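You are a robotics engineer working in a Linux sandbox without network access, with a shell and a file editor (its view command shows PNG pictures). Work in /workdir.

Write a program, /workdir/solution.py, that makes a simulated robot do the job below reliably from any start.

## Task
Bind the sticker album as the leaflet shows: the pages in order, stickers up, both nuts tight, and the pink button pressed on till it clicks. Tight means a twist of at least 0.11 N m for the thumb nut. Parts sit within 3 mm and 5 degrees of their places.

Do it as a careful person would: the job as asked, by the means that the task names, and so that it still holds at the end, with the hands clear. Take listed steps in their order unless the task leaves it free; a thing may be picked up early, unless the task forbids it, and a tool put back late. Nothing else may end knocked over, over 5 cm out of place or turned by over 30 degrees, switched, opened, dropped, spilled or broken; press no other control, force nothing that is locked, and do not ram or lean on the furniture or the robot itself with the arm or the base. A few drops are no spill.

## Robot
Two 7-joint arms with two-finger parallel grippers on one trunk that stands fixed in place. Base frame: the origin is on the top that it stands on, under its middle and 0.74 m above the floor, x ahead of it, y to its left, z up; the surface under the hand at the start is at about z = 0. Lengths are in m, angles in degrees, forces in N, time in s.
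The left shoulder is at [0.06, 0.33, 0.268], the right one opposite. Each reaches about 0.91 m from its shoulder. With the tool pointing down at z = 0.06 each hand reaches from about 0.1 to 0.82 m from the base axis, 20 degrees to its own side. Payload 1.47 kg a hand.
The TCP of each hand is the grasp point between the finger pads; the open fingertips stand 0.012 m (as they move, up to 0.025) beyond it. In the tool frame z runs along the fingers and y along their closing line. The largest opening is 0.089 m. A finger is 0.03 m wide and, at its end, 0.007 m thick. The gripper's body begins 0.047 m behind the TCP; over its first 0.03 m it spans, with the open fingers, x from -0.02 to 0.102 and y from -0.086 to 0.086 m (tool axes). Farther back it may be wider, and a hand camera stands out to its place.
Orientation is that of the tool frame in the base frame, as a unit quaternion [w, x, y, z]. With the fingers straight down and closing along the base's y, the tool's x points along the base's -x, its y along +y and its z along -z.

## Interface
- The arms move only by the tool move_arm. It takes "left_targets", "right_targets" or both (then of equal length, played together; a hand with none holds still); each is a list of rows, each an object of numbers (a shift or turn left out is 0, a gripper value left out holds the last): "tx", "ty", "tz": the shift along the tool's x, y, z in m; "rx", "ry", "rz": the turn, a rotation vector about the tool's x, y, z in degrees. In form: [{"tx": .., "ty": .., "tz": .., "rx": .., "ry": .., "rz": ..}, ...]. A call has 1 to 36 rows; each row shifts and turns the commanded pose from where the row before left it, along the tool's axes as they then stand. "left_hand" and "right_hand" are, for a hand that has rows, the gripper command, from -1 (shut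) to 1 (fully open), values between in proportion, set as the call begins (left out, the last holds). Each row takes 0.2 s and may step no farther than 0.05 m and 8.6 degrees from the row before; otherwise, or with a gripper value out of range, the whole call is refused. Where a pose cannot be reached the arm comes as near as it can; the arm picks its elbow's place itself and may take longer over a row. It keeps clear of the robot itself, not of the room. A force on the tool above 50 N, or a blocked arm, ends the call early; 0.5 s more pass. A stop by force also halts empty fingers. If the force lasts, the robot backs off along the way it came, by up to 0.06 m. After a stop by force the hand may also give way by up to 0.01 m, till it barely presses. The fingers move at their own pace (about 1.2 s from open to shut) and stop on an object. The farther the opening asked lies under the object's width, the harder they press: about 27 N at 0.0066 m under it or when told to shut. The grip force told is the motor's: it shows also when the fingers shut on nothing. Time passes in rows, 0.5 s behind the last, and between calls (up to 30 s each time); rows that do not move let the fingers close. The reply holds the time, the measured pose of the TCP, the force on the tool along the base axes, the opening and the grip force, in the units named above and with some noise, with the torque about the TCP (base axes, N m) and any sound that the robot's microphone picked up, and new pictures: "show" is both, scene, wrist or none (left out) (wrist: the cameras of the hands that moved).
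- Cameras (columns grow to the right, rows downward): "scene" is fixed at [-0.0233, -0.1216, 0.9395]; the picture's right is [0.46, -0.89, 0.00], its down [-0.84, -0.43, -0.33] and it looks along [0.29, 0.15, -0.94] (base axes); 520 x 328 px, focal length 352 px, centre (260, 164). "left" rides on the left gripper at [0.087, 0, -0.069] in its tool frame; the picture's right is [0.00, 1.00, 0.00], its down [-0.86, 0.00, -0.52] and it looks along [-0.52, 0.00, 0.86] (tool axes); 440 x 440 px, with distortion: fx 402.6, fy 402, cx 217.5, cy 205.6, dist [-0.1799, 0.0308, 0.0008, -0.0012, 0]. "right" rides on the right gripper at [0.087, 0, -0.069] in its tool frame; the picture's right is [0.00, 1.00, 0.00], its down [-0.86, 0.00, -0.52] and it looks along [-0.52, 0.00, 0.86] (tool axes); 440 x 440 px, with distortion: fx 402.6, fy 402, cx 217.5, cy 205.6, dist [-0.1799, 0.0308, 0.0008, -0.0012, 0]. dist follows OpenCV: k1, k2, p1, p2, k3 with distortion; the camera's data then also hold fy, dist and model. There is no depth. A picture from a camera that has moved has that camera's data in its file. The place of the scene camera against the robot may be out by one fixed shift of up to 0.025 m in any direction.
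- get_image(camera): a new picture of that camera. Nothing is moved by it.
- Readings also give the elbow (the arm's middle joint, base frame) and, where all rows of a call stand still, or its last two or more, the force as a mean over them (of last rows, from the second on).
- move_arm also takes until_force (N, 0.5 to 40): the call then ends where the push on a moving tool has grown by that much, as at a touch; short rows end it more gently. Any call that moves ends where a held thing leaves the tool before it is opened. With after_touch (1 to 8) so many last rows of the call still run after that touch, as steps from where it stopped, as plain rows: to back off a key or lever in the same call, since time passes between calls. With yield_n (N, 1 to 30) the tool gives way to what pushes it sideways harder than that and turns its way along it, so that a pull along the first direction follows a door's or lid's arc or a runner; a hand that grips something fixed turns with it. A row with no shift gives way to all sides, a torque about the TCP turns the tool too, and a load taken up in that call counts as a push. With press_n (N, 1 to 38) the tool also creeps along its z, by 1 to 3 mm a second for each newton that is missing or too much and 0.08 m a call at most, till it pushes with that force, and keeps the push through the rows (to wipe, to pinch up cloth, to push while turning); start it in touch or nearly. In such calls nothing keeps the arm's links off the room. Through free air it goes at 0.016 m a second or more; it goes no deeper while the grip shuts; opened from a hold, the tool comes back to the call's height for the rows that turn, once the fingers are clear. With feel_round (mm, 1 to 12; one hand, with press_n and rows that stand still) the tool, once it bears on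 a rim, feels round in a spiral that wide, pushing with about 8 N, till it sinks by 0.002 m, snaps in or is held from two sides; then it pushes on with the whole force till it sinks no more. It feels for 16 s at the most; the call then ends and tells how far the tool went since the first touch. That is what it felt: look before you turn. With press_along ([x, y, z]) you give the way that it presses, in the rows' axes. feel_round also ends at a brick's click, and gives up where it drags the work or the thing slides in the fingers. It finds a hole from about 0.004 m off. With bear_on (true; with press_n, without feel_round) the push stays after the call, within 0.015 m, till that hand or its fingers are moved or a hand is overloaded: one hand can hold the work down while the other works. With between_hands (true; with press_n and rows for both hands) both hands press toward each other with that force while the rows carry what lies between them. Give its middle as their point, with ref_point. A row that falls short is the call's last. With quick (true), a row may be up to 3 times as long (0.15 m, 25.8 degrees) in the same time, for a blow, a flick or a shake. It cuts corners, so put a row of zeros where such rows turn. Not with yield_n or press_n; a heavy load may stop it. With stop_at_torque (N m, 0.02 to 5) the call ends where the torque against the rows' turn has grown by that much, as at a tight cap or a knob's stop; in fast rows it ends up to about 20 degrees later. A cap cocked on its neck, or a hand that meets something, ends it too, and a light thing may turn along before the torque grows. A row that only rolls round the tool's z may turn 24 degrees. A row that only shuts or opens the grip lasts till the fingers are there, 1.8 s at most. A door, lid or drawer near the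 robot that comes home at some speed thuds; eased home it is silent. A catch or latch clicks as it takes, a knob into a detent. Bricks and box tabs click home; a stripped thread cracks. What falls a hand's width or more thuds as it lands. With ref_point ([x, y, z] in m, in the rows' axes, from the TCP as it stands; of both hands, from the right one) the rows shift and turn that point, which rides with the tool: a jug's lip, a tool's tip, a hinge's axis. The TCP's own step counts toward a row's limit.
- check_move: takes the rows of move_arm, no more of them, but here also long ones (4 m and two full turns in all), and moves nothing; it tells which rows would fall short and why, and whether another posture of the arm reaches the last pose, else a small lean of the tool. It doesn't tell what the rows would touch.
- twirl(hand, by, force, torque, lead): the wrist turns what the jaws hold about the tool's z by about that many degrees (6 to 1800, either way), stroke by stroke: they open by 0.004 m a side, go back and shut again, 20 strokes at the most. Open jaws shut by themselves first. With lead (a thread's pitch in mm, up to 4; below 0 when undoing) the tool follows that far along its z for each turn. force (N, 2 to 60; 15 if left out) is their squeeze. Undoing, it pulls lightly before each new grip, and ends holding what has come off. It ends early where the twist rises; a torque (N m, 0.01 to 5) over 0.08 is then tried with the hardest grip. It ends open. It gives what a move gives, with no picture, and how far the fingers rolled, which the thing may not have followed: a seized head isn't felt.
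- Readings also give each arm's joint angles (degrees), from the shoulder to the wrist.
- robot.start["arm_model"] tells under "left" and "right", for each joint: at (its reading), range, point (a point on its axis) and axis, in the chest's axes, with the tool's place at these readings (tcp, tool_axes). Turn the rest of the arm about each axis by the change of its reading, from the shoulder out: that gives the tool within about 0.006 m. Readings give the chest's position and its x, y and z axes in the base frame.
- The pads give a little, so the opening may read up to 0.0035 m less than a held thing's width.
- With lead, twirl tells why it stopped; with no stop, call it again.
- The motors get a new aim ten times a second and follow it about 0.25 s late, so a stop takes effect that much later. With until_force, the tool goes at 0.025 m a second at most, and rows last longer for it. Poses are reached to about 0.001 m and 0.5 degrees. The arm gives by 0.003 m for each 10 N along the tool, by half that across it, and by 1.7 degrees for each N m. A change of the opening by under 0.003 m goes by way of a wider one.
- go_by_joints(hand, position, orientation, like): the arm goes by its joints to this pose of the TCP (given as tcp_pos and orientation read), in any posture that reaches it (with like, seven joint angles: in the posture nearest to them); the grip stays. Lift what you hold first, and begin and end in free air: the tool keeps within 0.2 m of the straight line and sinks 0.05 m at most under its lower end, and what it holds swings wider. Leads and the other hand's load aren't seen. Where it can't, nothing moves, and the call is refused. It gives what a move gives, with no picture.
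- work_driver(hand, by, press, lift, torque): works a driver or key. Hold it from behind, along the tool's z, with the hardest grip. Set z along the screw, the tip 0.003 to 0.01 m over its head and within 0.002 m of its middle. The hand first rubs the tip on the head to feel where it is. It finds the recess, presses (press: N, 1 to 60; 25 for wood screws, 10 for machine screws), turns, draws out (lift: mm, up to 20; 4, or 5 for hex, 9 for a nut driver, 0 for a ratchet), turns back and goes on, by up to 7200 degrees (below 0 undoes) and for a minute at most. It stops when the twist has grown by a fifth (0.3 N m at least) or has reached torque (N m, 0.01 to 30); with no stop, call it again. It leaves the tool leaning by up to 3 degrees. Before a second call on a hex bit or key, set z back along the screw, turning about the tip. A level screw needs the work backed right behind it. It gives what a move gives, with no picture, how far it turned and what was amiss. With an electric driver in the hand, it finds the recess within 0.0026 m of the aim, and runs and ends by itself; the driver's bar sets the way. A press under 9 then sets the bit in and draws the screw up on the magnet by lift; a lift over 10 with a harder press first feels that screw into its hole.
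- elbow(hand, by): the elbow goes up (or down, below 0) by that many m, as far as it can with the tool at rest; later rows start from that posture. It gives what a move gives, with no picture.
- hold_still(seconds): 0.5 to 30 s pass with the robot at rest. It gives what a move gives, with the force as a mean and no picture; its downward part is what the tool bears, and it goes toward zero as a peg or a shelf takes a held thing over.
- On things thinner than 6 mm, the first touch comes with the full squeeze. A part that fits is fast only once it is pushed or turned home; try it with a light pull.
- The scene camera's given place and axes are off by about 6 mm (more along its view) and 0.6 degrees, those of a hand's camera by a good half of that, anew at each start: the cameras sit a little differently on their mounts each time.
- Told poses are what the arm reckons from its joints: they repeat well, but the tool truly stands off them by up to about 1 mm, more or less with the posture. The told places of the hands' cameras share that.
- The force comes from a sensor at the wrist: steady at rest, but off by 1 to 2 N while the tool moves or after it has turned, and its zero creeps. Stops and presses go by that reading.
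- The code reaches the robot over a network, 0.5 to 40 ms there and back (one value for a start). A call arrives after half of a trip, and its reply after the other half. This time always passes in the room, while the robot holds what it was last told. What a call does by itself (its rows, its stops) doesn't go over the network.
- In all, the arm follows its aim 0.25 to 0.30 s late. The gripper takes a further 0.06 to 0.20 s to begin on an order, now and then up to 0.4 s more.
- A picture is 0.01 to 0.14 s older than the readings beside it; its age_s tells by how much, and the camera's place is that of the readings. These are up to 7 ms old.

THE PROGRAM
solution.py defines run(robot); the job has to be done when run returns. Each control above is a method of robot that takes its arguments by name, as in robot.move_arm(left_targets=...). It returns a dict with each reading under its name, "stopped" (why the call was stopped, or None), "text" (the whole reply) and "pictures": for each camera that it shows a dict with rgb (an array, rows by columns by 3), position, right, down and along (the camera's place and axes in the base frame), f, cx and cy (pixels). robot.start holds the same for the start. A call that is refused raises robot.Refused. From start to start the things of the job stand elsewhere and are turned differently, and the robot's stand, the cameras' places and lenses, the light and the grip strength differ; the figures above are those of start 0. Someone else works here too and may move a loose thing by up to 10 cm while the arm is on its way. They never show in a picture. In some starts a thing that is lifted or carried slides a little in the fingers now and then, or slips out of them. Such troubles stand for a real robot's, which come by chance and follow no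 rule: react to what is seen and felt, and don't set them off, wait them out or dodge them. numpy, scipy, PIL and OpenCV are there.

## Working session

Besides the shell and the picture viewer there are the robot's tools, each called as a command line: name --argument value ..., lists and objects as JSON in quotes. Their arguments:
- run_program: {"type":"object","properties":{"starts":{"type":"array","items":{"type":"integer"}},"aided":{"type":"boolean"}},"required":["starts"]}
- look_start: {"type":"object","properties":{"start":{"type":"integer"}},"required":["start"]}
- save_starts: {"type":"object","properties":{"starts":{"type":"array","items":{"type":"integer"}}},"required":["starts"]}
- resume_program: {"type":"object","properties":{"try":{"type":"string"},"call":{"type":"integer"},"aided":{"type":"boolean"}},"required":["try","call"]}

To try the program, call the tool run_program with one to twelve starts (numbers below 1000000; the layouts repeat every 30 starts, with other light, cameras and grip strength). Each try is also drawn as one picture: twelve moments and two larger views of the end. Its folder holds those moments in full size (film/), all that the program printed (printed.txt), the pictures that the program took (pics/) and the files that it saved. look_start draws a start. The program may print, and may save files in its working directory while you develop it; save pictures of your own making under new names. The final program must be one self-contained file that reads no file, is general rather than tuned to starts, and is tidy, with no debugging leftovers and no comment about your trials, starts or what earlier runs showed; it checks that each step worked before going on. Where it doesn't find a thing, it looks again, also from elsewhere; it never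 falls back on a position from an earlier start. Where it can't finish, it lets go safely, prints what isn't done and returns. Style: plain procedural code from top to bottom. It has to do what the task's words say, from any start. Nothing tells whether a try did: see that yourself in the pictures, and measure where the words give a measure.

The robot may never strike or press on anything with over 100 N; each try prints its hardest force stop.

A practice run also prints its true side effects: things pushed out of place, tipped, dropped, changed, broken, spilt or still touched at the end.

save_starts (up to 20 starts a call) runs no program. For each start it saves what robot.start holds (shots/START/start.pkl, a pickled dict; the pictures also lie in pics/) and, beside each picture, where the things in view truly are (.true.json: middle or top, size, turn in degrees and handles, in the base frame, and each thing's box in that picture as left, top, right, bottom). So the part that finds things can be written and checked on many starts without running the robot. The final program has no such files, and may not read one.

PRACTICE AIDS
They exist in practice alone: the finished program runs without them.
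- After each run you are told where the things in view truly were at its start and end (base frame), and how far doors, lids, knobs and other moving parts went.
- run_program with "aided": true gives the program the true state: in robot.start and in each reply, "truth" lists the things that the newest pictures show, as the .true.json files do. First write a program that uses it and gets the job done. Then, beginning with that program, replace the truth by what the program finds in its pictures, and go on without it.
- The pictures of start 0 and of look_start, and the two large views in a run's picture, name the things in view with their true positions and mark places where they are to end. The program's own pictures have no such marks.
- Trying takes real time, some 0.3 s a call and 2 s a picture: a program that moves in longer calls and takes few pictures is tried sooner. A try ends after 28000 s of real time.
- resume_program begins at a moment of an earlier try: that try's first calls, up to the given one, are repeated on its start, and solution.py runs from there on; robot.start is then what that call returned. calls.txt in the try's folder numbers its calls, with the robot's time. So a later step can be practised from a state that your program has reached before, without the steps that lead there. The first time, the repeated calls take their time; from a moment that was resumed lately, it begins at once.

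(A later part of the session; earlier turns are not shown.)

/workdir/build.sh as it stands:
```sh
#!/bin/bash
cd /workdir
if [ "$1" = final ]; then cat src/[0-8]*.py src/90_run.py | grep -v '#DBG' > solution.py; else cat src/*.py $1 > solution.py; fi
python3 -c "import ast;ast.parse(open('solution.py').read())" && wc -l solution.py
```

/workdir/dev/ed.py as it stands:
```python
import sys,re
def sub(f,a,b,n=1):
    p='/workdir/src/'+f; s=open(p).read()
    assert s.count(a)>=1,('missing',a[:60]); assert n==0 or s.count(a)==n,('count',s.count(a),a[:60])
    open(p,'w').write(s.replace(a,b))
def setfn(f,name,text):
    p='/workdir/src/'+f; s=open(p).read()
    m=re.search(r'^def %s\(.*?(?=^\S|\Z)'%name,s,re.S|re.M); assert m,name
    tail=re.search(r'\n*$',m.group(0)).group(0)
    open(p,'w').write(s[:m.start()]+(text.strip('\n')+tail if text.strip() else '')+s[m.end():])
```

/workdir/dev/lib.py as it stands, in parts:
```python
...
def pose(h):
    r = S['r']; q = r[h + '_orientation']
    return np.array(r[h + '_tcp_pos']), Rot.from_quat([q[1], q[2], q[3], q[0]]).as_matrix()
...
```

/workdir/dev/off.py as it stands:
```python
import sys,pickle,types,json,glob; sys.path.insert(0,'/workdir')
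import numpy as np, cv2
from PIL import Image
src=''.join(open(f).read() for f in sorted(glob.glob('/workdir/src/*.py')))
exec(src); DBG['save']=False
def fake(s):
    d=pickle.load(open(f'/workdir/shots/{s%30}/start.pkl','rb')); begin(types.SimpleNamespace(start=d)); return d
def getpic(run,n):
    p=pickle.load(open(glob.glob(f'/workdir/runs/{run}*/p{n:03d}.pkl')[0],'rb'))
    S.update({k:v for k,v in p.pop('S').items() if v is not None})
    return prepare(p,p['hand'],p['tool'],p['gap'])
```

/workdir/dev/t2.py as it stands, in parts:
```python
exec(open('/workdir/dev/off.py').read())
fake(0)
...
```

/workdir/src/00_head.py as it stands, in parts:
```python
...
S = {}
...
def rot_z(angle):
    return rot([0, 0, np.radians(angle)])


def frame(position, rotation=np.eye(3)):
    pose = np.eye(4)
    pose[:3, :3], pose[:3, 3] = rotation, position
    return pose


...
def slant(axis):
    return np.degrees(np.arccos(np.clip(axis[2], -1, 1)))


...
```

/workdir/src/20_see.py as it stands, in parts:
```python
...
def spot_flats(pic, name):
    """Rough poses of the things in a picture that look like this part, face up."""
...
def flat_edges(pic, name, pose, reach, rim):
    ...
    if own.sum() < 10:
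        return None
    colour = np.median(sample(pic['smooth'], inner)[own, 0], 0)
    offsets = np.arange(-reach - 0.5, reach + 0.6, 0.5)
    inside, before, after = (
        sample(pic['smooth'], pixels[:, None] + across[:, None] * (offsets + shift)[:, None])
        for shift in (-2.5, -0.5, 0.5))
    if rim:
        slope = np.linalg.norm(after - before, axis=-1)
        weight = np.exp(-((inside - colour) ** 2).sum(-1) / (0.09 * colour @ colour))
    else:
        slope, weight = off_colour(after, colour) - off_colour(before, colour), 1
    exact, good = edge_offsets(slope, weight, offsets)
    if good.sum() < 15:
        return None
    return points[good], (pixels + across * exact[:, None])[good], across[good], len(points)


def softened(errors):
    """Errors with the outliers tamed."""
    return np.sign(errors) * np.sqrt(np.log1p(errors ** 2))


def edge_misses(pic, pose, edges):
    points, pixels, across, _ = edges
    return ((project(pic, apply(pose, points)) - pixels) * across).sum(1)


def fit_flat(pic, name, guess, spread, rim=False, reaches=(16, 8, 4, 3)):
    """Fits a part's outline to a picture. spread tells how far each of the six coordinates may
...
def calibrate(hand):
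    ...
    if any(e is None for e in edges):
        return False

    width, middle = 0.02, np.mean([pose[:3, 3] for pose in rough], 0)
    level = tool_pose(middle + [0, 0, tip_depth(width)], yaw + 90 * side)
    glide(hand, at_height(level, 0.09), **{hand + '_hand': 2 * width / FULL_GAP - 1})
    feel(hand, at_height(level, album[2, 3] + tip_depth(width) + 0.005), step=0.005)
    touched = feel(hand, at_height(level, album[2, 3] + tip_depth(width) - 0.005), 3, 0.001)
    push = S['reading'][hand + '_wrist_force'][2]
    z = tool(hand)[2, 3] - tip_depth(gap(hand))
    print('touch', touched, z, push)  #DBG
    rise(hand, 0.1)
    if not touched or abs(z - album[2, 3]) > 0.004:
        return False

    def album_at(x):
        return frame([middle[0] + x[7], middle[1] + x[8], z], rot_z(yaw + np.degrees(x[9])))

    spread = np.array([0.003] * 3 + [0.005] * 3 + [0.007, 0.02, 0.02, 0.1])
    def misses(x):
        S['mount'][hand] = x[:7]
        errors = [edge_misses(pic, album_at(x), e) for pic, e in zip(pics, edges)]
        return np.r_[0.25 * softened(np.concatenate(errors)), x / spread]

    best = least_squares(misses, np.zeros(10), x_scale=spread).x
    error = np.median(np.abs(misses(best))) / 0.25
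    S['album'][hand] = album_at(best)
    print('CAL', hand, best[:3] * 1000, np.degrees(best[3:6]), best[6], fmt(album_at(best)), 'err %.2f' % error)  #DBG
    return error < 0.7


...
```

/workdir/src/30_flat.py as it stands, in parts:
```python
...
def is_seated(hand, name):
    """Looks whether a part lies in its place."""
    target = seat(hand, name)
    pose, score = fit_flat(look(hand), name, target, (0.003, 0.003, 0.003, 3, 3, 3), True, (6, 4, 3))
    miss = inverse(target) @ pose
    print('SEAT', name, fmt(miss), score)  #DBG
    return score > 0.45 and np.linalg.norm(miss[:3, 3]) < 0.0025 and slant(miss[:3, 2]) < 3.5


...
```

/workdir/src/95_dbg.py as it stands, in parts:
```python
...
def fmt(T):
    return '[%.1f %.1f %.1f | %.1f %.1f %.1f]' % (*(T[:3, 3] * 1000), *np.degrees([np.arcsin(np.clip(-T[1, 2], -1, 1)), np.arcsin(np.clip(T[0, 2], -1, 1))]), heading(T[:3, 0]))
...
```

```bash
cd /workdir && cat dev/m.py dev/z.py; grep -n "def flat_edges" -A48 runs/007*/solution.py; python3 dev/m.py out/a.png 2 0.8 0 runs/008*/f008.jpg runs/008*/f010.jpg runs/008*/f013.jpg runs/008*/f017.jpg
```

```text
import sys,numpy as np,cv2,glob
from PIL import Image
# usage: m.py out cols scale rot files...
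out,cols,sc,rot=sys.argv[1],int(sys.argv[2]),float(sys.argv[3]),int(sys.argv[4])
ims=[]
for f in sys.argv[5:]:
    im=np.array(Image.open(f).convert('RGB'))
    if rot: im=np.ascontiguousarray(im[::-1,::-1])
    im=cv2.resize(im,None,fx=sc,fy=sc,interpolation=cv2.INTER_CUBIC if sc>1 else cv2.INTER_AREA)
    cv2.putText(im,f.split('/')[-1][:-4],(5,16),0,0.5,(255,255,0),1)
    ims.append(im)
H=max(i.shape[0] for i in ims);W=max(i.shape[1] for i in ims)
ims=[np.pad(i,((0,H-i.shape[0]),(0,W-i.shape[1]),(0,0))) for i in ims]
while len(ims)%cols: ims.append(ims[0]*0)
Image.fromarray(np.vstack([np.hstack(ims[i:i+cols]) for i in range(0,len(ims),cols)])).save(out)
import sys,numpy as np,cv2
from PIL import Image
# z.py out scale cols file:x0,y0,x1,y1 ...
out,sc,cols=sys.argv[1],float(sys.argv[2]),int(sys.argv[3])
ims=[]
for a in sys.argv[4:]:
    f,b=a.split(':'); x0,y0,x1,y1=map(int,b.split(','))
    im=np.array(Image.open(f).convert('RGB'))[y0:y1,x0:x1]
    im=(255*(im/255.)**0.75).astype(np.uint8)
    ims.append(cv2.resize(im,None,fx=sc,fy=sc,interpolation=cv2.INTER_CUBIC))
H=max(i.shape[0] for i in ims);W=max(i.shape[1] for i in ims)
ims=[np.pad(i,((0,H-i.shape[0]+4),(0,W-i.shape[1]+4),(0,0))) for i in ims]
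while len(ims)%cols: ims.append(ims[0]*0)
Image.fromarray(np.vstack([np.hstack(ims[i:i+cols]) for i in range(0,len(ims),cols)])).save(out)
491:def flat_edges(pic, name, pose, reach):
492-    """Pairs points of the part's silhouette with the edges found near them in the picture."""
493-    points, normals = outline(name)
494-    inner = apply(pose, points - 0.0025 * normals)
495-    if name != 'back':
496-        eye = apply(inverse(pose), camera(pic)[:3, 3])
497-        points[((eye - points) * normals).sum(1) > 0, 2] -= THICK[name]
498-    seen = in_view(pic, apply(pose, points))
499-    if seen.sum() < 20:
500-        return None
501-    points, normals, inner = points[seen], normals[seen], project(pic, inner[seen])
502-    pixels = project(pic, apply(pose, points))
503-    along = project(pic, apply(pose, points + 1e-4 * np.cross([0, 0, 1], normals))) - pixels
504-    across = along[:, ::-1] * [1, -1] / np.linalg.norm(along, axis=1)[:, None]
505-    across *= np.sign((across * (project(pic, apply(pose, points + 1e-4 * normals)) - pixels))
506-                      .sum(1))[:, None]
507-    offsets = np.arange(-reach - 1, reach + 1.1, 0.5)
508-    profiles = sample(pic['smooth'], pixels[:, None] + across[:, None] * offsets[:, None])
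509-    own = coloured(sample(pic['hsv'], inner), name)[:, 0]
510-    if own.sum() < 10:
511-        return None
512-    if name == 'back':
513-        # Its sides are sunk in the jig, so the rim of its top face is taken: where the teal ends.
514-        values = -np.maximum(profiles[..., 2] - profiles[..., 0], 0)
515-    else:
516-        values = off_colour(profiles, np.median(sample(pic['smooth'], inner)[own, 0], 0))
517-    exact, good = edge_offsets(values, offsets, 2)
518-    if name == 'back':
519-        exact += 0.3
520-    if good.sum() < 15:
521-        return None
522-    return points[good], (pixels + across * exact[:, None])[good], across[good], len(points)
523-
524-
525-def edge_misses(pic, pose, edges):
526-    points, pixels, across, _ = edges
527-    return ((project(pic, apply(pose, points)) - pixels) * across).sum(1)
528-
529-
530-def fit_flat(pic, name, guess, spread, reaches=(16, 8, 4, 3)):
531-    """Fits a part's outline to a picture. spread tells how far each of the six coordinates may
532-    be from the guess. Gives the pose and the share of the visible outline that agrees."""
533-    spread = np.r_[spread[:3], np.radians(spread[3:])]
534-    change = np.zeros(6)
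535-    for reach in reaches:
536-        edges = flat_edges(pic, name, nudge(guess, change), reach)
537-        if edges is None:
538-            return guess, 0.0
539-        soft = max(0.5, reach / 5)
```

View /workdir/out/a.png

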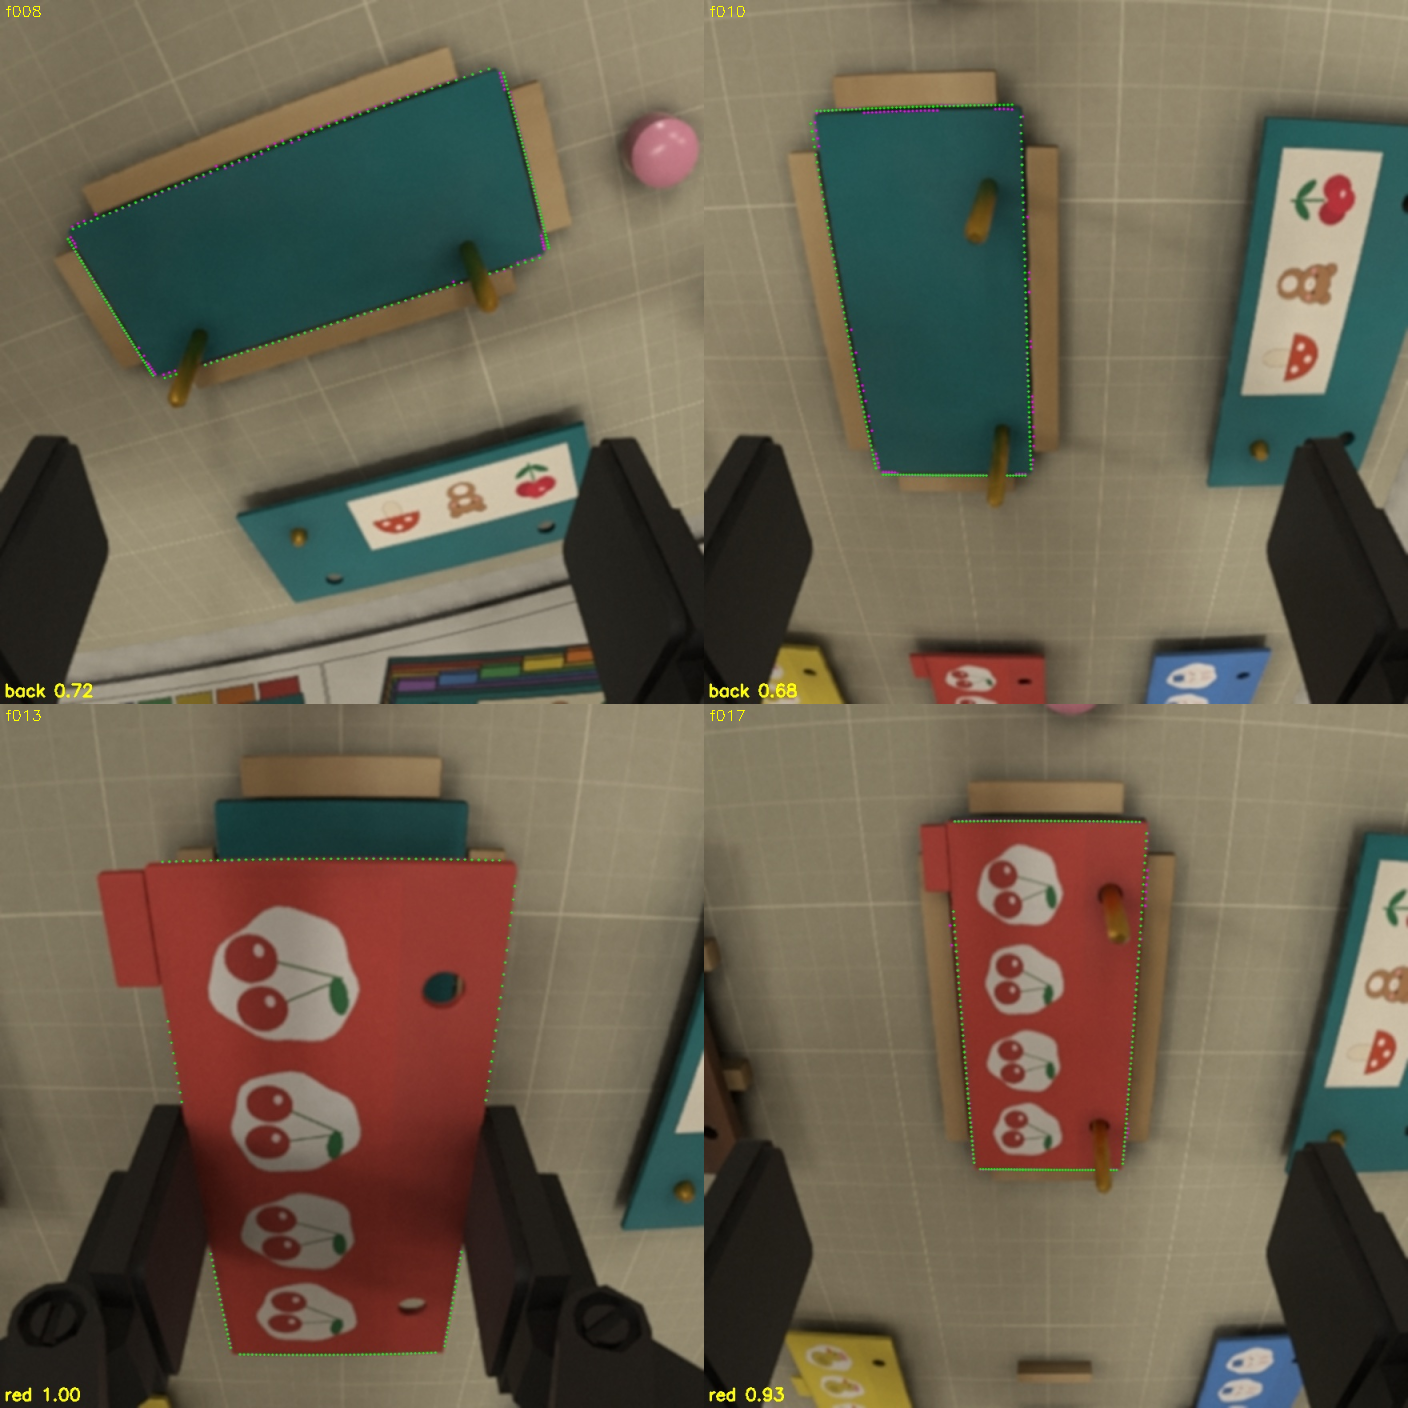

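```bash
cd /workdir && cat > /tmp/e.py <<'EOF'
exec(open('/workdir/dev/ed.py').read())
sub('20_see.py','''    if rim:
        slope = np.linalg.norm''','''    if name == 'back':
        slope, weight, offsets = teal(before) - teal(after), 1, offsets + 0.3
    elif rim:
        slope = np.linalg.norm''')
sub('20_see.py','''def flat_edges(''','''def teal(profiles):
    return np.maximum(profiles[..., 2] - profiles[..., 0], 0)


def flat_edges(''')
sub('30_flat.py','''    return score > 0.45 and np.linalg.norm(miss[:3, 3]) < 0.0025 and slant(miss[:3, 2]) < 3.5''',
'''    return (score > 0.45 and np.linalg.norm(miss[:2, 3]) < 0.003 and abs(miss[2, 3]) < 0.004
            and slant(miss[:3, 2]) < 3.5)''')
sub('20_see.py',"    push = S['reading'][hand + '_wrist_force'][2]\n","")
sub('20_see.py',"print('touch', touched, z, push)","print('touch', touched, z)")
EOF
python3 /tmp/e.py && cat > /tmp/c.py <<'EOF'
exec(open('/workdir/dev/off.py').read())
fake(0)
for hand,ns,z in (('left',range(2,7),0.01288),('right',range(7,12),0.01278)):
    pics=[getpic('008',n) for n in ns]
    S['mount'][hand]=np.zeros(7)
    album=frame([0.322,0.061,0.0127]); yaw=0
    rough = [min(spot_flats(pic, 'back'), default=album, key=lambda pose: np.linalg.norm(pose[:3, 3] - album[:3, 3])) for pic in pics]
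    rough = [fit_flat(pic, 'back', pose, (0.01, 0.01, 0.005, 1, 1, 5), True)[0] for pic, pose in zip(pics, rough)]
    edges = [flat_edges(pic, 'back', pose, 3, True) for pic, pose in zip(pics, rough)]
    middle=np.mean([pose[:3, 3] for pose in rough], 0)
    def album_at(x): return frame([middle[0] + x[7], middle[1] + x[8], z], rot_z(yaw + np.degrees(x[9])))
    spread = np.array([0.003] * 3 + [0.005] * 3 + [0.007, 0.02, 0.02, 0.1])
    def misses(x):
        S['mount'][hand] = x[:7]
        errors = [edge_misses(pic, album_at(x), e) for pic, e in zip(pics, edges)]
        return np.r_[0.25 * softened(np.concatenate(errors)), x / spread]
    best = least_squares(misses, np.zeros(10), x_scale=spread).x
    error = np.median(np.abs(misses(best))) / 0.25
    print('CAL', hand, best[:3] * 1000, np.degrees(best[3:6]), best[6], fmt(album_at(best)), 'err %.2f' % error)
EOF
python3 /tmp/c.py; ./build.sh
```

```text
  FIT 2 back [320.3 63.5 11.5 | -0.2 0.1 -0.3] 0.97 214
  FIT 3 back [323.3 62.5 11.3 | -0.0 -0.3 -0.3] 0.97 214
  FIT 4 back [318.6 60.7 11.0 | -0.2 0.3 -0.3] 1.00 214
  FIT 5 back [321.1 63.7 11.4 | -0.2 0.4 -0.2] 0.97 214
  FIT 6 back [320.8 63.6 11.1 | -0.3 0.1 -0.3] 0.94 214
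CAL left [ 0.01 -1.34 -2.62] [-0.04 -0.11 -0.21] -0.0013490511273911911 [321.2 61.2 12.9 | -0.0 0.0 -0.1] err 0.16
  FIT 7 back [318.6 62.6 11.0 | 0.5 -0.2 -0.1] 0.97 214
  FIT 8 back [318.9 59.0 11.4 | 0.2 -0.1 -0.1] 0.97 214
  FIT 9 back [322.6 63.2 11.5 | -0.1 -0.0 -0.1] 1.00 214
  FIT 10 back [318.9 62.5 11.3 | 0.4 0.2 -0.1] 0.97 214
  FIT 11 back [318.6 62.4 11.3 | 0.4 -0.3 -0.1] 0.95 214
CAL right [ 2.23  1.48 -0.22] [-0.17  0.04 -0.01] -0.0025372804995638563 [321.1 60.9 12.8 | -0.0 0.0 -0.1] err 0.19
869 solution.py
```

run_program --starts '[0]' --aided true

```text
start 0: the program ran to its end; ended at 244 s after 177 calls; force stops 0; side effects: none; picture: runs/009_start0/film.png
truly, at the start (base frame, m): sticker page middle [0.322, -0.164, 0.018], turned -90.0 degrees; sticker page middle [0.421, 0.286, 0.018], turned -90.0 degrees; sticker page middle [0.222, -0.164, 0.018], turned -90.0 degrees; sticker page middle [0.221, 0.286, 0.018], turned -90.0 degrees; sticker page middle [0.422, -0.164, 0.018], turned -90.0 degrees; sticker page middle [0.321, 0.286, 0.018], turned -90.0 degrees; album cover middle [0.432, 0.061, 0.021], turned -90.0 degrees; spine bar middle [0.207, 0.061, 0.02], turned -90.0 degrees; thumb nut middle [0.382, 0.178, 0.016], turned -52.0 degrees; thumb nut middle [0.396, 0.381, 0.007], turned 34.0 degrees; press button middle [0.328, 0.156, 0.015], turned 109.0 degrees; album back middle [0.322, 0.061, 0.027], turned -90.0 degrees; cream project board middle [0.322, 0.061, 0.009], turned -90.0 degrees; sticker album leaflet middle [0.608, 0.032, 0.133], turned -88.0 degrees
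truly, at the end (base frame, m): sticker page middle [0.319, 0.062, 0.014], turned -89.0 degrees; sticker page middle [0.319, 0.061, 0.017], turned -90.0 degrees; sticker page middle [0.32, 0.062, 0.019], turned -90.0 degrees; sticker page middle [0.319, 0.062, 0.022], turned -90.0 degrees; sticker page middle [0.319, 0.062, 0.024], turned -90.0 degrees; sticker page middle [0.321, 0.286, 0.018], turned -91.0 degrees; album cover middle [0.432, 0.061, 0.021], turned -90.0 degrees; spine bar middle [0.207, 0.061, 0.02], turned -90.0 degrees; thumb nut middle [0.382, 0.178, 0.016], turned -52.0 degrees; thumb nut middle [0.396, 0.381, 0.007], turned 34.0 degrees; press button middle [0.328, 0.156, 0.015], turned 109.0 degrees; succulent middle [0.662, 0.561, 0.053], turned 90.0 degrees; ball of twine middle [0.662, -0.449, 0.035], turned 90.0 degrees
2] g88.8/0 el0.33 J4,7=105,-107 
  .160 220s r rise<park [321.6 66.1 150.1] y-90 s0 e [0.3 0.  0.1] F [0.0, 0.2, -0.1] g88.8/0 el-0.27 J4,7=123,-30 
  .161 222s r swing<park [450.7 -339.4 379.8] y-90 s0 e [ 0.7  0.6 -0.2] F [0.1, 0.0, -0.1] g88.8/0 el-0.33 J4,7=109,-91 
  .162 224s l swing<travel [324.2 283.9 149.8] y90 s0 e [-0.2 -0.2 -0.2] F [0.2, 0.1, -0.3] g88.8/0 el0.34 J4,7=162,-82 
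  .163 225s l travel<take_flat [324.5 283.9 99.3] y90 s0 e [ 0.1 -0.2 -0.7] F [0.3, 0.0, 0.4] g88.8/0 el0.34 J4,7=167,-82 
  .164 226s l look<measure_flat [324.5 284.0 99.5] y90 s0 e [ 0.1 -0.1 -0.5] F [0.3, -0.2, -0.1] g88.8/0 el0.34 J4,7=167,-82 
  PIC 30
  FIT 30 purple [324.3 286.3 19.1 | -0.2 0.1 -0.1] 1.00 204
  .165 227s l take_flat<bind_flat [324.1 286.5 55.8] y90 s0 e [-0.2  0.2  0.6] F [0.4, -0.1, -0.2] g62.9/0 el0.33 J4,7=169,-82 
  .166 229s l feel<take_flat [324.1 286.1 36.9] y90 s0 e [-0.2 -0.2 -0.3] F [-0.1, 0.1, -0.3] g62.9/0 el0.33 J4,7=170,-82 
  .167 230s l set_gap<take_flat [324.0 286.1 36.9] y90 s0 e [-0.3 -0.2 -0.3] F [-0.2, 0.0, 0.4] g51.9/22 el0.33 J4,7=170,-82 
  .168 232s l rise<take_flat [324.3 286.2 47.0] y90 s0 e [ 0.  -0.1 -0.2] F [-0.1, -0.1, -0.1] g42.8/0 el0.33 J4,7=169,-82 stopped in row 3 (left hand): the held thing left the tool; the commanded pose is now the measured one
  .169 232s l rise<thread_flat [323.9 287.0 75.2] y90 s0 e [-0.4  0.8  0.4] F [0.2, 0.1, -0.2] g42.8/0 el0.34 J4,7=168,-82 
  .170 235s l carry<thread_flat [320.0 60.7 75.0] y90 s0 e [-0.8 -0.3  0.2] F [0.3, 0.0, -0.2] g42.8/0 el0.30 J4,7=148,-45 
  .171 236s l look<measure_held [320.0 61.2 75.0] y90 s0 e [-0.8  0.2  0.2] F [0.3, -0.1, -0.1] g42.8/0 el0.30 J4,7=148,-45 
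  PIC 31
  .172 237s l set_gap<bind_flat [320.0 61.2 75.0] y90 s0 e [-0.8  0.2  0.2] F [0.2, -0.1, -0.2] g60.1/0 el0.30 J4,7=148,-45 
  .173 238s l rise<bind_flat [320.8 61.1 84.9] y90 s0 e [ 0.   0.1 -0.1] F [-0.2, -0.2, -0.4] g60.1/0 el0.30 J4,7=147,-46 
  .174 239s l bind_flat<run [321.0 57.8 110.1] y90 s0 e [-0.   0.5  0.1] F [0.0, 0.0, -0.3] g88.8/0 el0.31 J4,7=146,-47 
  .175 240s l look<is_seated [321.0 57.8 110.0] y90 s0 e [-0.   0.5  0. ] F [0.0, -0.1, 0.0] g88.8/0 el0.31 J4,7=146,-47 
  PIC 32
SEAT purple [0.0 0.0 0.0 | -0.0 0.0 0.0] 0.0
Not done: not seated
  .176 241s l rise<park [320.8 57.4 149.9] y90 s0 e [-0.2  0.1 -0.1] F [-0.1, 0.0, -0.1] g88.8/0 el0.32 J4,7=143,-49 
  .177 244s l swing<park [450.5 460.5 380.1] y90 s0 e [ 0.5 -0.8  0.1] F [-0.1, -0.3, 0.1] g88.8/0 el0.34 J4,7=105,-107
```

```bash
cd /workdir && grep -v '^  \.' runs/009*/printed.txt | grep -v PIC | cut -c1-160; grep 'thread_flat' runs/009*/printed.txt | grep -E 'feel' | cut -c1-200
```

```text
  FIT 2 back [320.3 63.8 11.4 | -0.4 0.1 -0.3] 0.97 214
  FIT 3 back [323.2 62.5 11.2 | 0.0 -0.2 -0.3] 0.96 214
  FIT 4 back [318.6 60.6 11.1 | -0.1 0.3 -0.3] 1.00 214
  FIT 5 back [320.8 63.8 11.5 | -0.2 0.5 -0.2] 0.97 214
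  FIT 6 back [320.5 63.6 11.4 | -0.3 0.1 -0.4] 0.94 214
touch True 0.012482222222222224
CAL left [-0.28 -1.38 -2.1 ] [ 0.03 -0.06 -0.15] -0.002117542875374998 [321.1 61.2 12.5 | -0.0 0.0 -0.2] err 0.16
  FIT 7 back [318.7 63.1 11.0 | 0.3 -0.0 -0.1] 0.97 214
  FIT 8 back [318.8 59.1 11.5 | 0.2 -0.0 -0.1] 0.97 214
  FIT 9 back [322.9 63.5 11.5 | -0.1 0.0 -0.1] 1.00 214
  FIT 10 back [319.0 62.7 11.6 | 0.4 -0.0 -0.2] 0.97 214
  FIT 11 back [318.9 62.5 11.7 | 0.4 -0.4 -0.1] 0.94 214
touch True 0.012882222222222222
CAL right [ 2.29  1.46 -0.57] [-0.22  0.05 -0.03] 0.000559222661762187 [321.3 60.9 12.9 | -0.0 0.0 -0.1] err 0.16
STATE {'mount': {'left': [-0.0002758960624473019, -0.0013771489438619026, -0.002098470874947329, 0.0004415737157335143, -0.0009670882765386897, -0.0026967091708
  FIT 12 red [324.4 -164.4 19.1 | -0.0 -0.5 -0.0] 1.00 203
  FIT 13 red [320.5 60.2 57.3 | -0.0 0.6 0.0] 1.00 165
HELD red [0.2 0.1 17.1 | 0.2 0.6 90.1]
BLOCKED red
  FIT 14 red [321.0 60.5 57.9 | -0.2 -0.0 0.0] 0.99 166
HELD red [0.6 0.0 17.0 | -0.1 0.6 90.1]
  FIT 15 red [321.3 60.3 13.4 | -0.8 -0.2 0.2] 0.87 203
SEAT red [0.0 -0.6 -2.0 | -0.8 -0.2 0.3] 0.8719211822660099
  FIT 16 orange [424.2 286.1 19.8 | -0.5 -0.1 -0.3] 0.96 201
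  FIT 17 orange [319.7 62.3 56.0 | 0.0 0.3 -0.4] 0.98 166
HELD orange [0.3 -0.8 18.9 | 0.1 0.2 -89.8]
BLOCKED orange
  FIT 18 orange [320.3 60.8 56.5 | 0.2 -0.2 -0.3] 0.96 166
HELD orange [0.4 -0.7 19.3 | 0.0 0.2 -89.9]
  FIT 19 orange [321.3 61.4 16.6 | 0.4 0.4 -0.2] 0.98 201
SEAT orange [0.2 0.2 -0.8 | 0.4 0.4 -0.1] 0.9751243781094527
  FIT 20 yellow [224.8 -164.0 20.1 | 0.4 -0.2 0.2] 0.80 201
  FIT 21 yellow [320.3 60.4 56.1 | 0.0 0.8 -0.0] 0.93 165
HELD yellow [0.4 -16.3 18.6 | 0.1 0.8 90.2]
  FIT 22 yellow [322.7 61.5 20.5 | 0.3 -0.1 0.1] 0.98 201
SEAT yellow [1.4 0.6 0.1 | 0.3 -0.1 0.2] 0.9751243781094527
  FIT 23 green [224.3 285.6 19.2 | 0.3 0.1 -0.0] 1.00 201
  FIT 24 green [320.0 60.4 58.2 | 0.1 2.8 -0.1] 0.99 166
HELD green [-0.2 18.0 17.2 | 0.2 2.5 89.9]
BLOCKED green
  FIT 25 green [321.6 61.4 57.3 | -0.2 0.1 0.0] 0.99 169
HELD green [0.0 17.9 17.2 | 0.1 2.6 89.9]
  FIT 26 green [322.3 61.5 22.5 | -0.2 0.3 0.2] 0.88 201
SEAT green [1.0 0.6 -0.4 | -0.2 0.3 0.3] 0.8756218905472637
  FIT 27 blue [424.3 -164.4 19.2 | 0.3 -0.2 -0.0] 1.00 201
  FIT 28 blue [320.5 59.9 57.8 | 0.2 1.3 -0.3] 0.99 167
HELD blue [0.3 0.3 17.9 | 0.2 1.4 90.3]
  FIT 29 blue [321.6 61.0 25.1 | 0.3 -0.3 -0.0] 0.95 201
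SEAT blue [0.3 0.1 -0.3 | 0.3 -0.3 0.0] 0.9502487562189055
  FIT 30 purple [324.3 286.3 19.1 | -0.2 0.1 -0.1] 1.00 204
SEAT purple [0.0 0.0 0.0 | -0.0 0.0 0.0] 0.0
Not done: not seated
  .51 81s r feel<thread_flat [322.1 60.9 62.5] y-90 s1 e [ 0.6 -0.1  2. ] F [0.1, -0.3, 0.2] g51.9/22 el-0.24 J4,7=128,-25 stopped in row 7 (right hand): the force on the tool changed by as much as wa
  .55 86s r feel<thread_flat [321.8 60.8 60.2] y-90 s1 e [-0.  -0.1 -0.1] F [0.3, 0.0, -0.1] g51.9/22 el-0.24 J4,7=128,-26 
  .56 88s r feel<thread_flat [322.0 61.1 36.7] y-90 s1 e [0.2 0.2 0.5] F [-0.1, 0.1, 0.1] g51.9/22 el-0.23 J4,7=128,-24 
  .75 115s l feel<thread_flat [321.3 61.0 64.4] y90 s0 e [-0.1  0.6  2.5] F [-0.1, 0.4, -0.1] g51.9/23 el0.29 J4,7=148,-44 stopped in row 6 (left hand): the force on the tool changed by as much as was
  .83 123s l feel<thread_flat [321.5 61.1 61.4] y90 s0 e [ 0.   0.6 -0.9] F [-0.5, 0.1, 0.2] g51.9/23 el0.29 J4,7=148,-43 
  .84 125s l feel<thread_flat [321.6 60.6 37.9] y90 s0 e [ 0.1  0.1 -0.4] F [-0.2, -0.1, -0.3] g51.9/23 el0.28 J4,7=149,-40 
  .107 154s r feel<thread_flat [321.8 44.5 62.1] y-90 s1 e [ 0.1 -0.1  0.2] F [-0.1, 0.0, -0.2] g51.9/22 el-0.27 J4,7=130,-19 
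  .108 156s r feel<thread_flat [319.1 45.3 43.8] y-90 s1 e [-2.6  0.7  2.6] F [-5.0, -0.2, 4.5] g42.4/4 el-0.26 J4,7=131,-16 stopped in row 7 (right hand): the force on the tool changed by as much as 
  .126 179s r feel<thread_flat [321.3 79.1 63.0] y-90 s3 e [0.2 0.1 2.4] F [-0.3, -0.7, 0.0] g51.9/21 el-0.28 J4,7=123,-3 stopped in row 7 (right hand): the force on the tool changed by as much as was
  .133 186s r feel<thread_flat [321.4 78.4 60.6] y-90 s3 e [ 0.  -0.4  0. ] F [-0.1, -0.1, -0.1] g51.9/22 el-0.28 J4,7=124,-3 
  .134 188s r feel<thread_flat [321.9 79.0 44.2] y-90 s3 e [0.5 0.2 0.5] F [0.0, 0.0, 0.4] g51.9/22 el-0.27 J4,7=124,-2 
  .153 211s r feel<thread_flat [321.7 61.1 61.4] y-90 s1 e [ 0.1 -0.1  0.1] F [-0.4, 0.1, -0.2] g51.9/22 el-0.24 J4,7=128,-25 
  .154 213s r feel<thread_flat [321.8 61.0 46.0] y-90 s1 e [ 0.2 -0.2 -0.2] F [0.0, 0.0, -0.2] g51.9/21 el-0.24 J4,7=129,-24 
```

View /workdir/runs/009_start0/film.png

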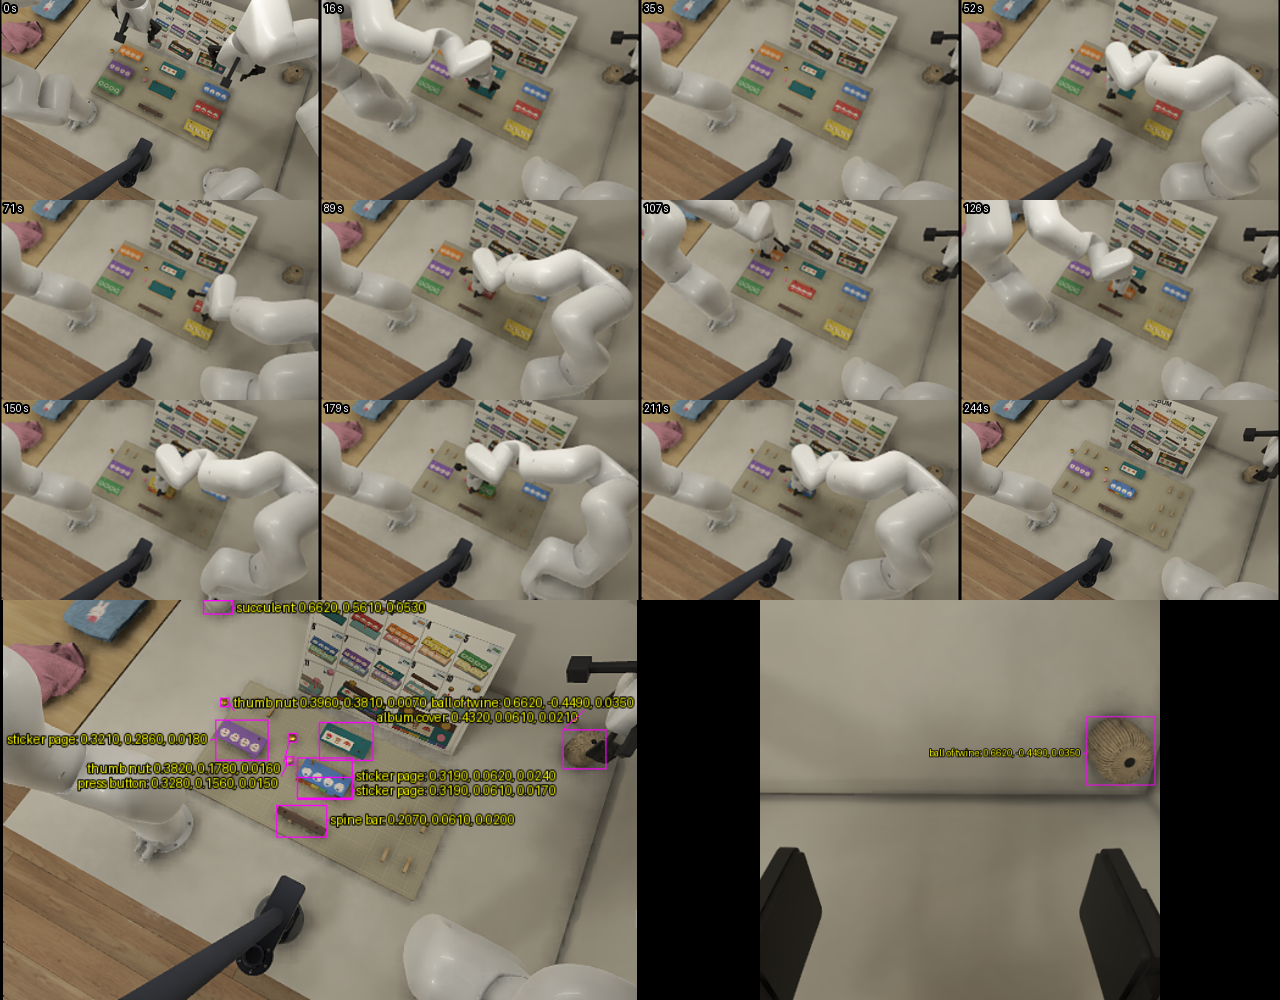

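```bash
cd /workdir && grep -E '^  \.(9[5-9]|10[0-9]|11[0-2]) ' runs/009*/printed.txt | cut -c1-330; python3 dev/m.py out/a.png 3 0.55 0 runs/009*/f020.jpg runs/009*/f021.jpg runs/009*/f022.jpg runs/009*/f024.jpg runs/009*/f029.jpg runs/009*/f030.jpg
```

```text
  .95 139s r take_flat<bind_flat [224.7 -180.7 56.0] y-90 s0 e [-0.1  0.3 -0.3] F [0.2, 0.0, 0.4] g62.9/0 el-0.34 J4,7=176,-69 
  .96 141s r feel<take_flat [224.9 -180.7 38.0] y-90 s0 e [ 0.1  0.3 -0.3] F [0.0, -0.2, -0.1] g62.9/0 el-0.33 J4,7=177,-68 
  .97 143s r set_gap<take_flat [224.9 -180.7 38.1] y-90 s0 e [ 0.1  0.3 -0.2] F [-0.2, -0.1, 0.4] g51.9/22 el-0.33 J4,7=177,-68 
  .98 144s r rise<take_flat [224.4 -181.0 48.3] y-90 s0 e [-0.4 -0.   0. ] F [0.1, 0.1, -0.5] g51.9/22 el-0.34 J4,7=177,-68 
  .99 144s r rise<thread_flat [224.7 -181.2 75.1] y-90 s0 e [-0.1 -0.2 -0.3] F [0.2, 0.1, -0.3] g51.9/22 el-0.35 J4,7=176,-68 
  .100 147s r carry<thread_flat [321.2 44.4 74.5] y-90 s0 e [-0.1  0.2 -0.9] F [0.0, 0.1, -0.1] g51.9/22 el-0.27 J4,7=130,-21 
  .101 148s r look<measure_held [320.9 44.0 74.6] y-90 s0 e [-0.4 -0.2 -0.8] F [0.1, 0.1, -0.3] g51.9/22 el-0.27 J4,7=130,-21 
  .102 149s r settle<thread_flat [321.0 44.6 68.4] y-90 s1 e [-0.7  0.  -0.5] F [0.0, -0.1, -0.2] g51.9/22 el-0.27 J4,7=130,-20 
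  .103 149s r settle<thread_flat [321.2 44.5 68.6] y-90 s1 e [-0.5 -0.1 -0.3] F [-0.1, 0.2, -0.2] g51.9/22 el-0.27 J4,7=130,-20 
  .104 150s r settle<thread_flat [322.2 45.1 69.4] y-90 s1 e [0.5 0.5 0.5] F [-0.1, 0.1, 0.1] g51.9/22 el-0.27 J4,7=130,-20 
  .105 151s r settle<thread_flat [322.2 44.5 69.0] y-90 s1 e [ 0.5 -0.1  0.1] F [0.1, 0.8, 0.3] g51.9/22 el-0.27 J4,7=130,-20 
  .106 152s r settle<thread_flat [321.7 44.7 68.8] y-90 s1 e [ 0.   0.1 -0.1] F [0.1, -0.1, -0.1] g51.9/22 el-0.27 J4,7=130,-20 
  .107 154s r feel<thread_flat [321.8 44.5 62.1] y-90 s1 e [ 0.1 -0.1  0.2] F [-0.1, 0.0, -0.2] g51.9/22 el-0.27 J4,7=130,-19 
  .108 156s r feel<thread_flat [319.1 45.3 43.8] y-90 s1 e [-2.6  0.7  2.6] F [-5.0, -0.2, 4.5] g42.4/4 el-0.26 J4,7=131,-16 stopped in row 7 (right hand): the force on the tool changed by as much as was asked; the commanded pose now lies on the row's line, as far along as the tool got
  .109 158s r set_gap<bind_flat [319.2 45.0 43.5] y-90 s1 e [ 0.1 -0.3 -0.3] F [0.3, 0.1, 0.1] g60.3/0 el-0.26 J4,7=131,-16 
  .110 159s r rise<bind_flat [321.2 44.6 83.8] y-90 s1 e [ 2.1 -0.7 -1.2] F [0.5, 0.0, -0.2] g60.3/0 el-0.28 J4,7=131,-22 
  .111 160s r bind_flat<run [324.5 67.9 108.3] y-90 s0 e [ 3.3 -1.2 -1.7] F [-0.1, -0.1, -0.1] g88.8/0 el-0.27 J4,7=124,-22 
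  .112 161s r look<is_seated [324.6 67.7 108.3] y-90 s0 e [ 3.4 -1.4 -1.7] F [-0.3, -0.1, 0.0] g88.8/0 el-0.27 J4,7=124,-22 
```

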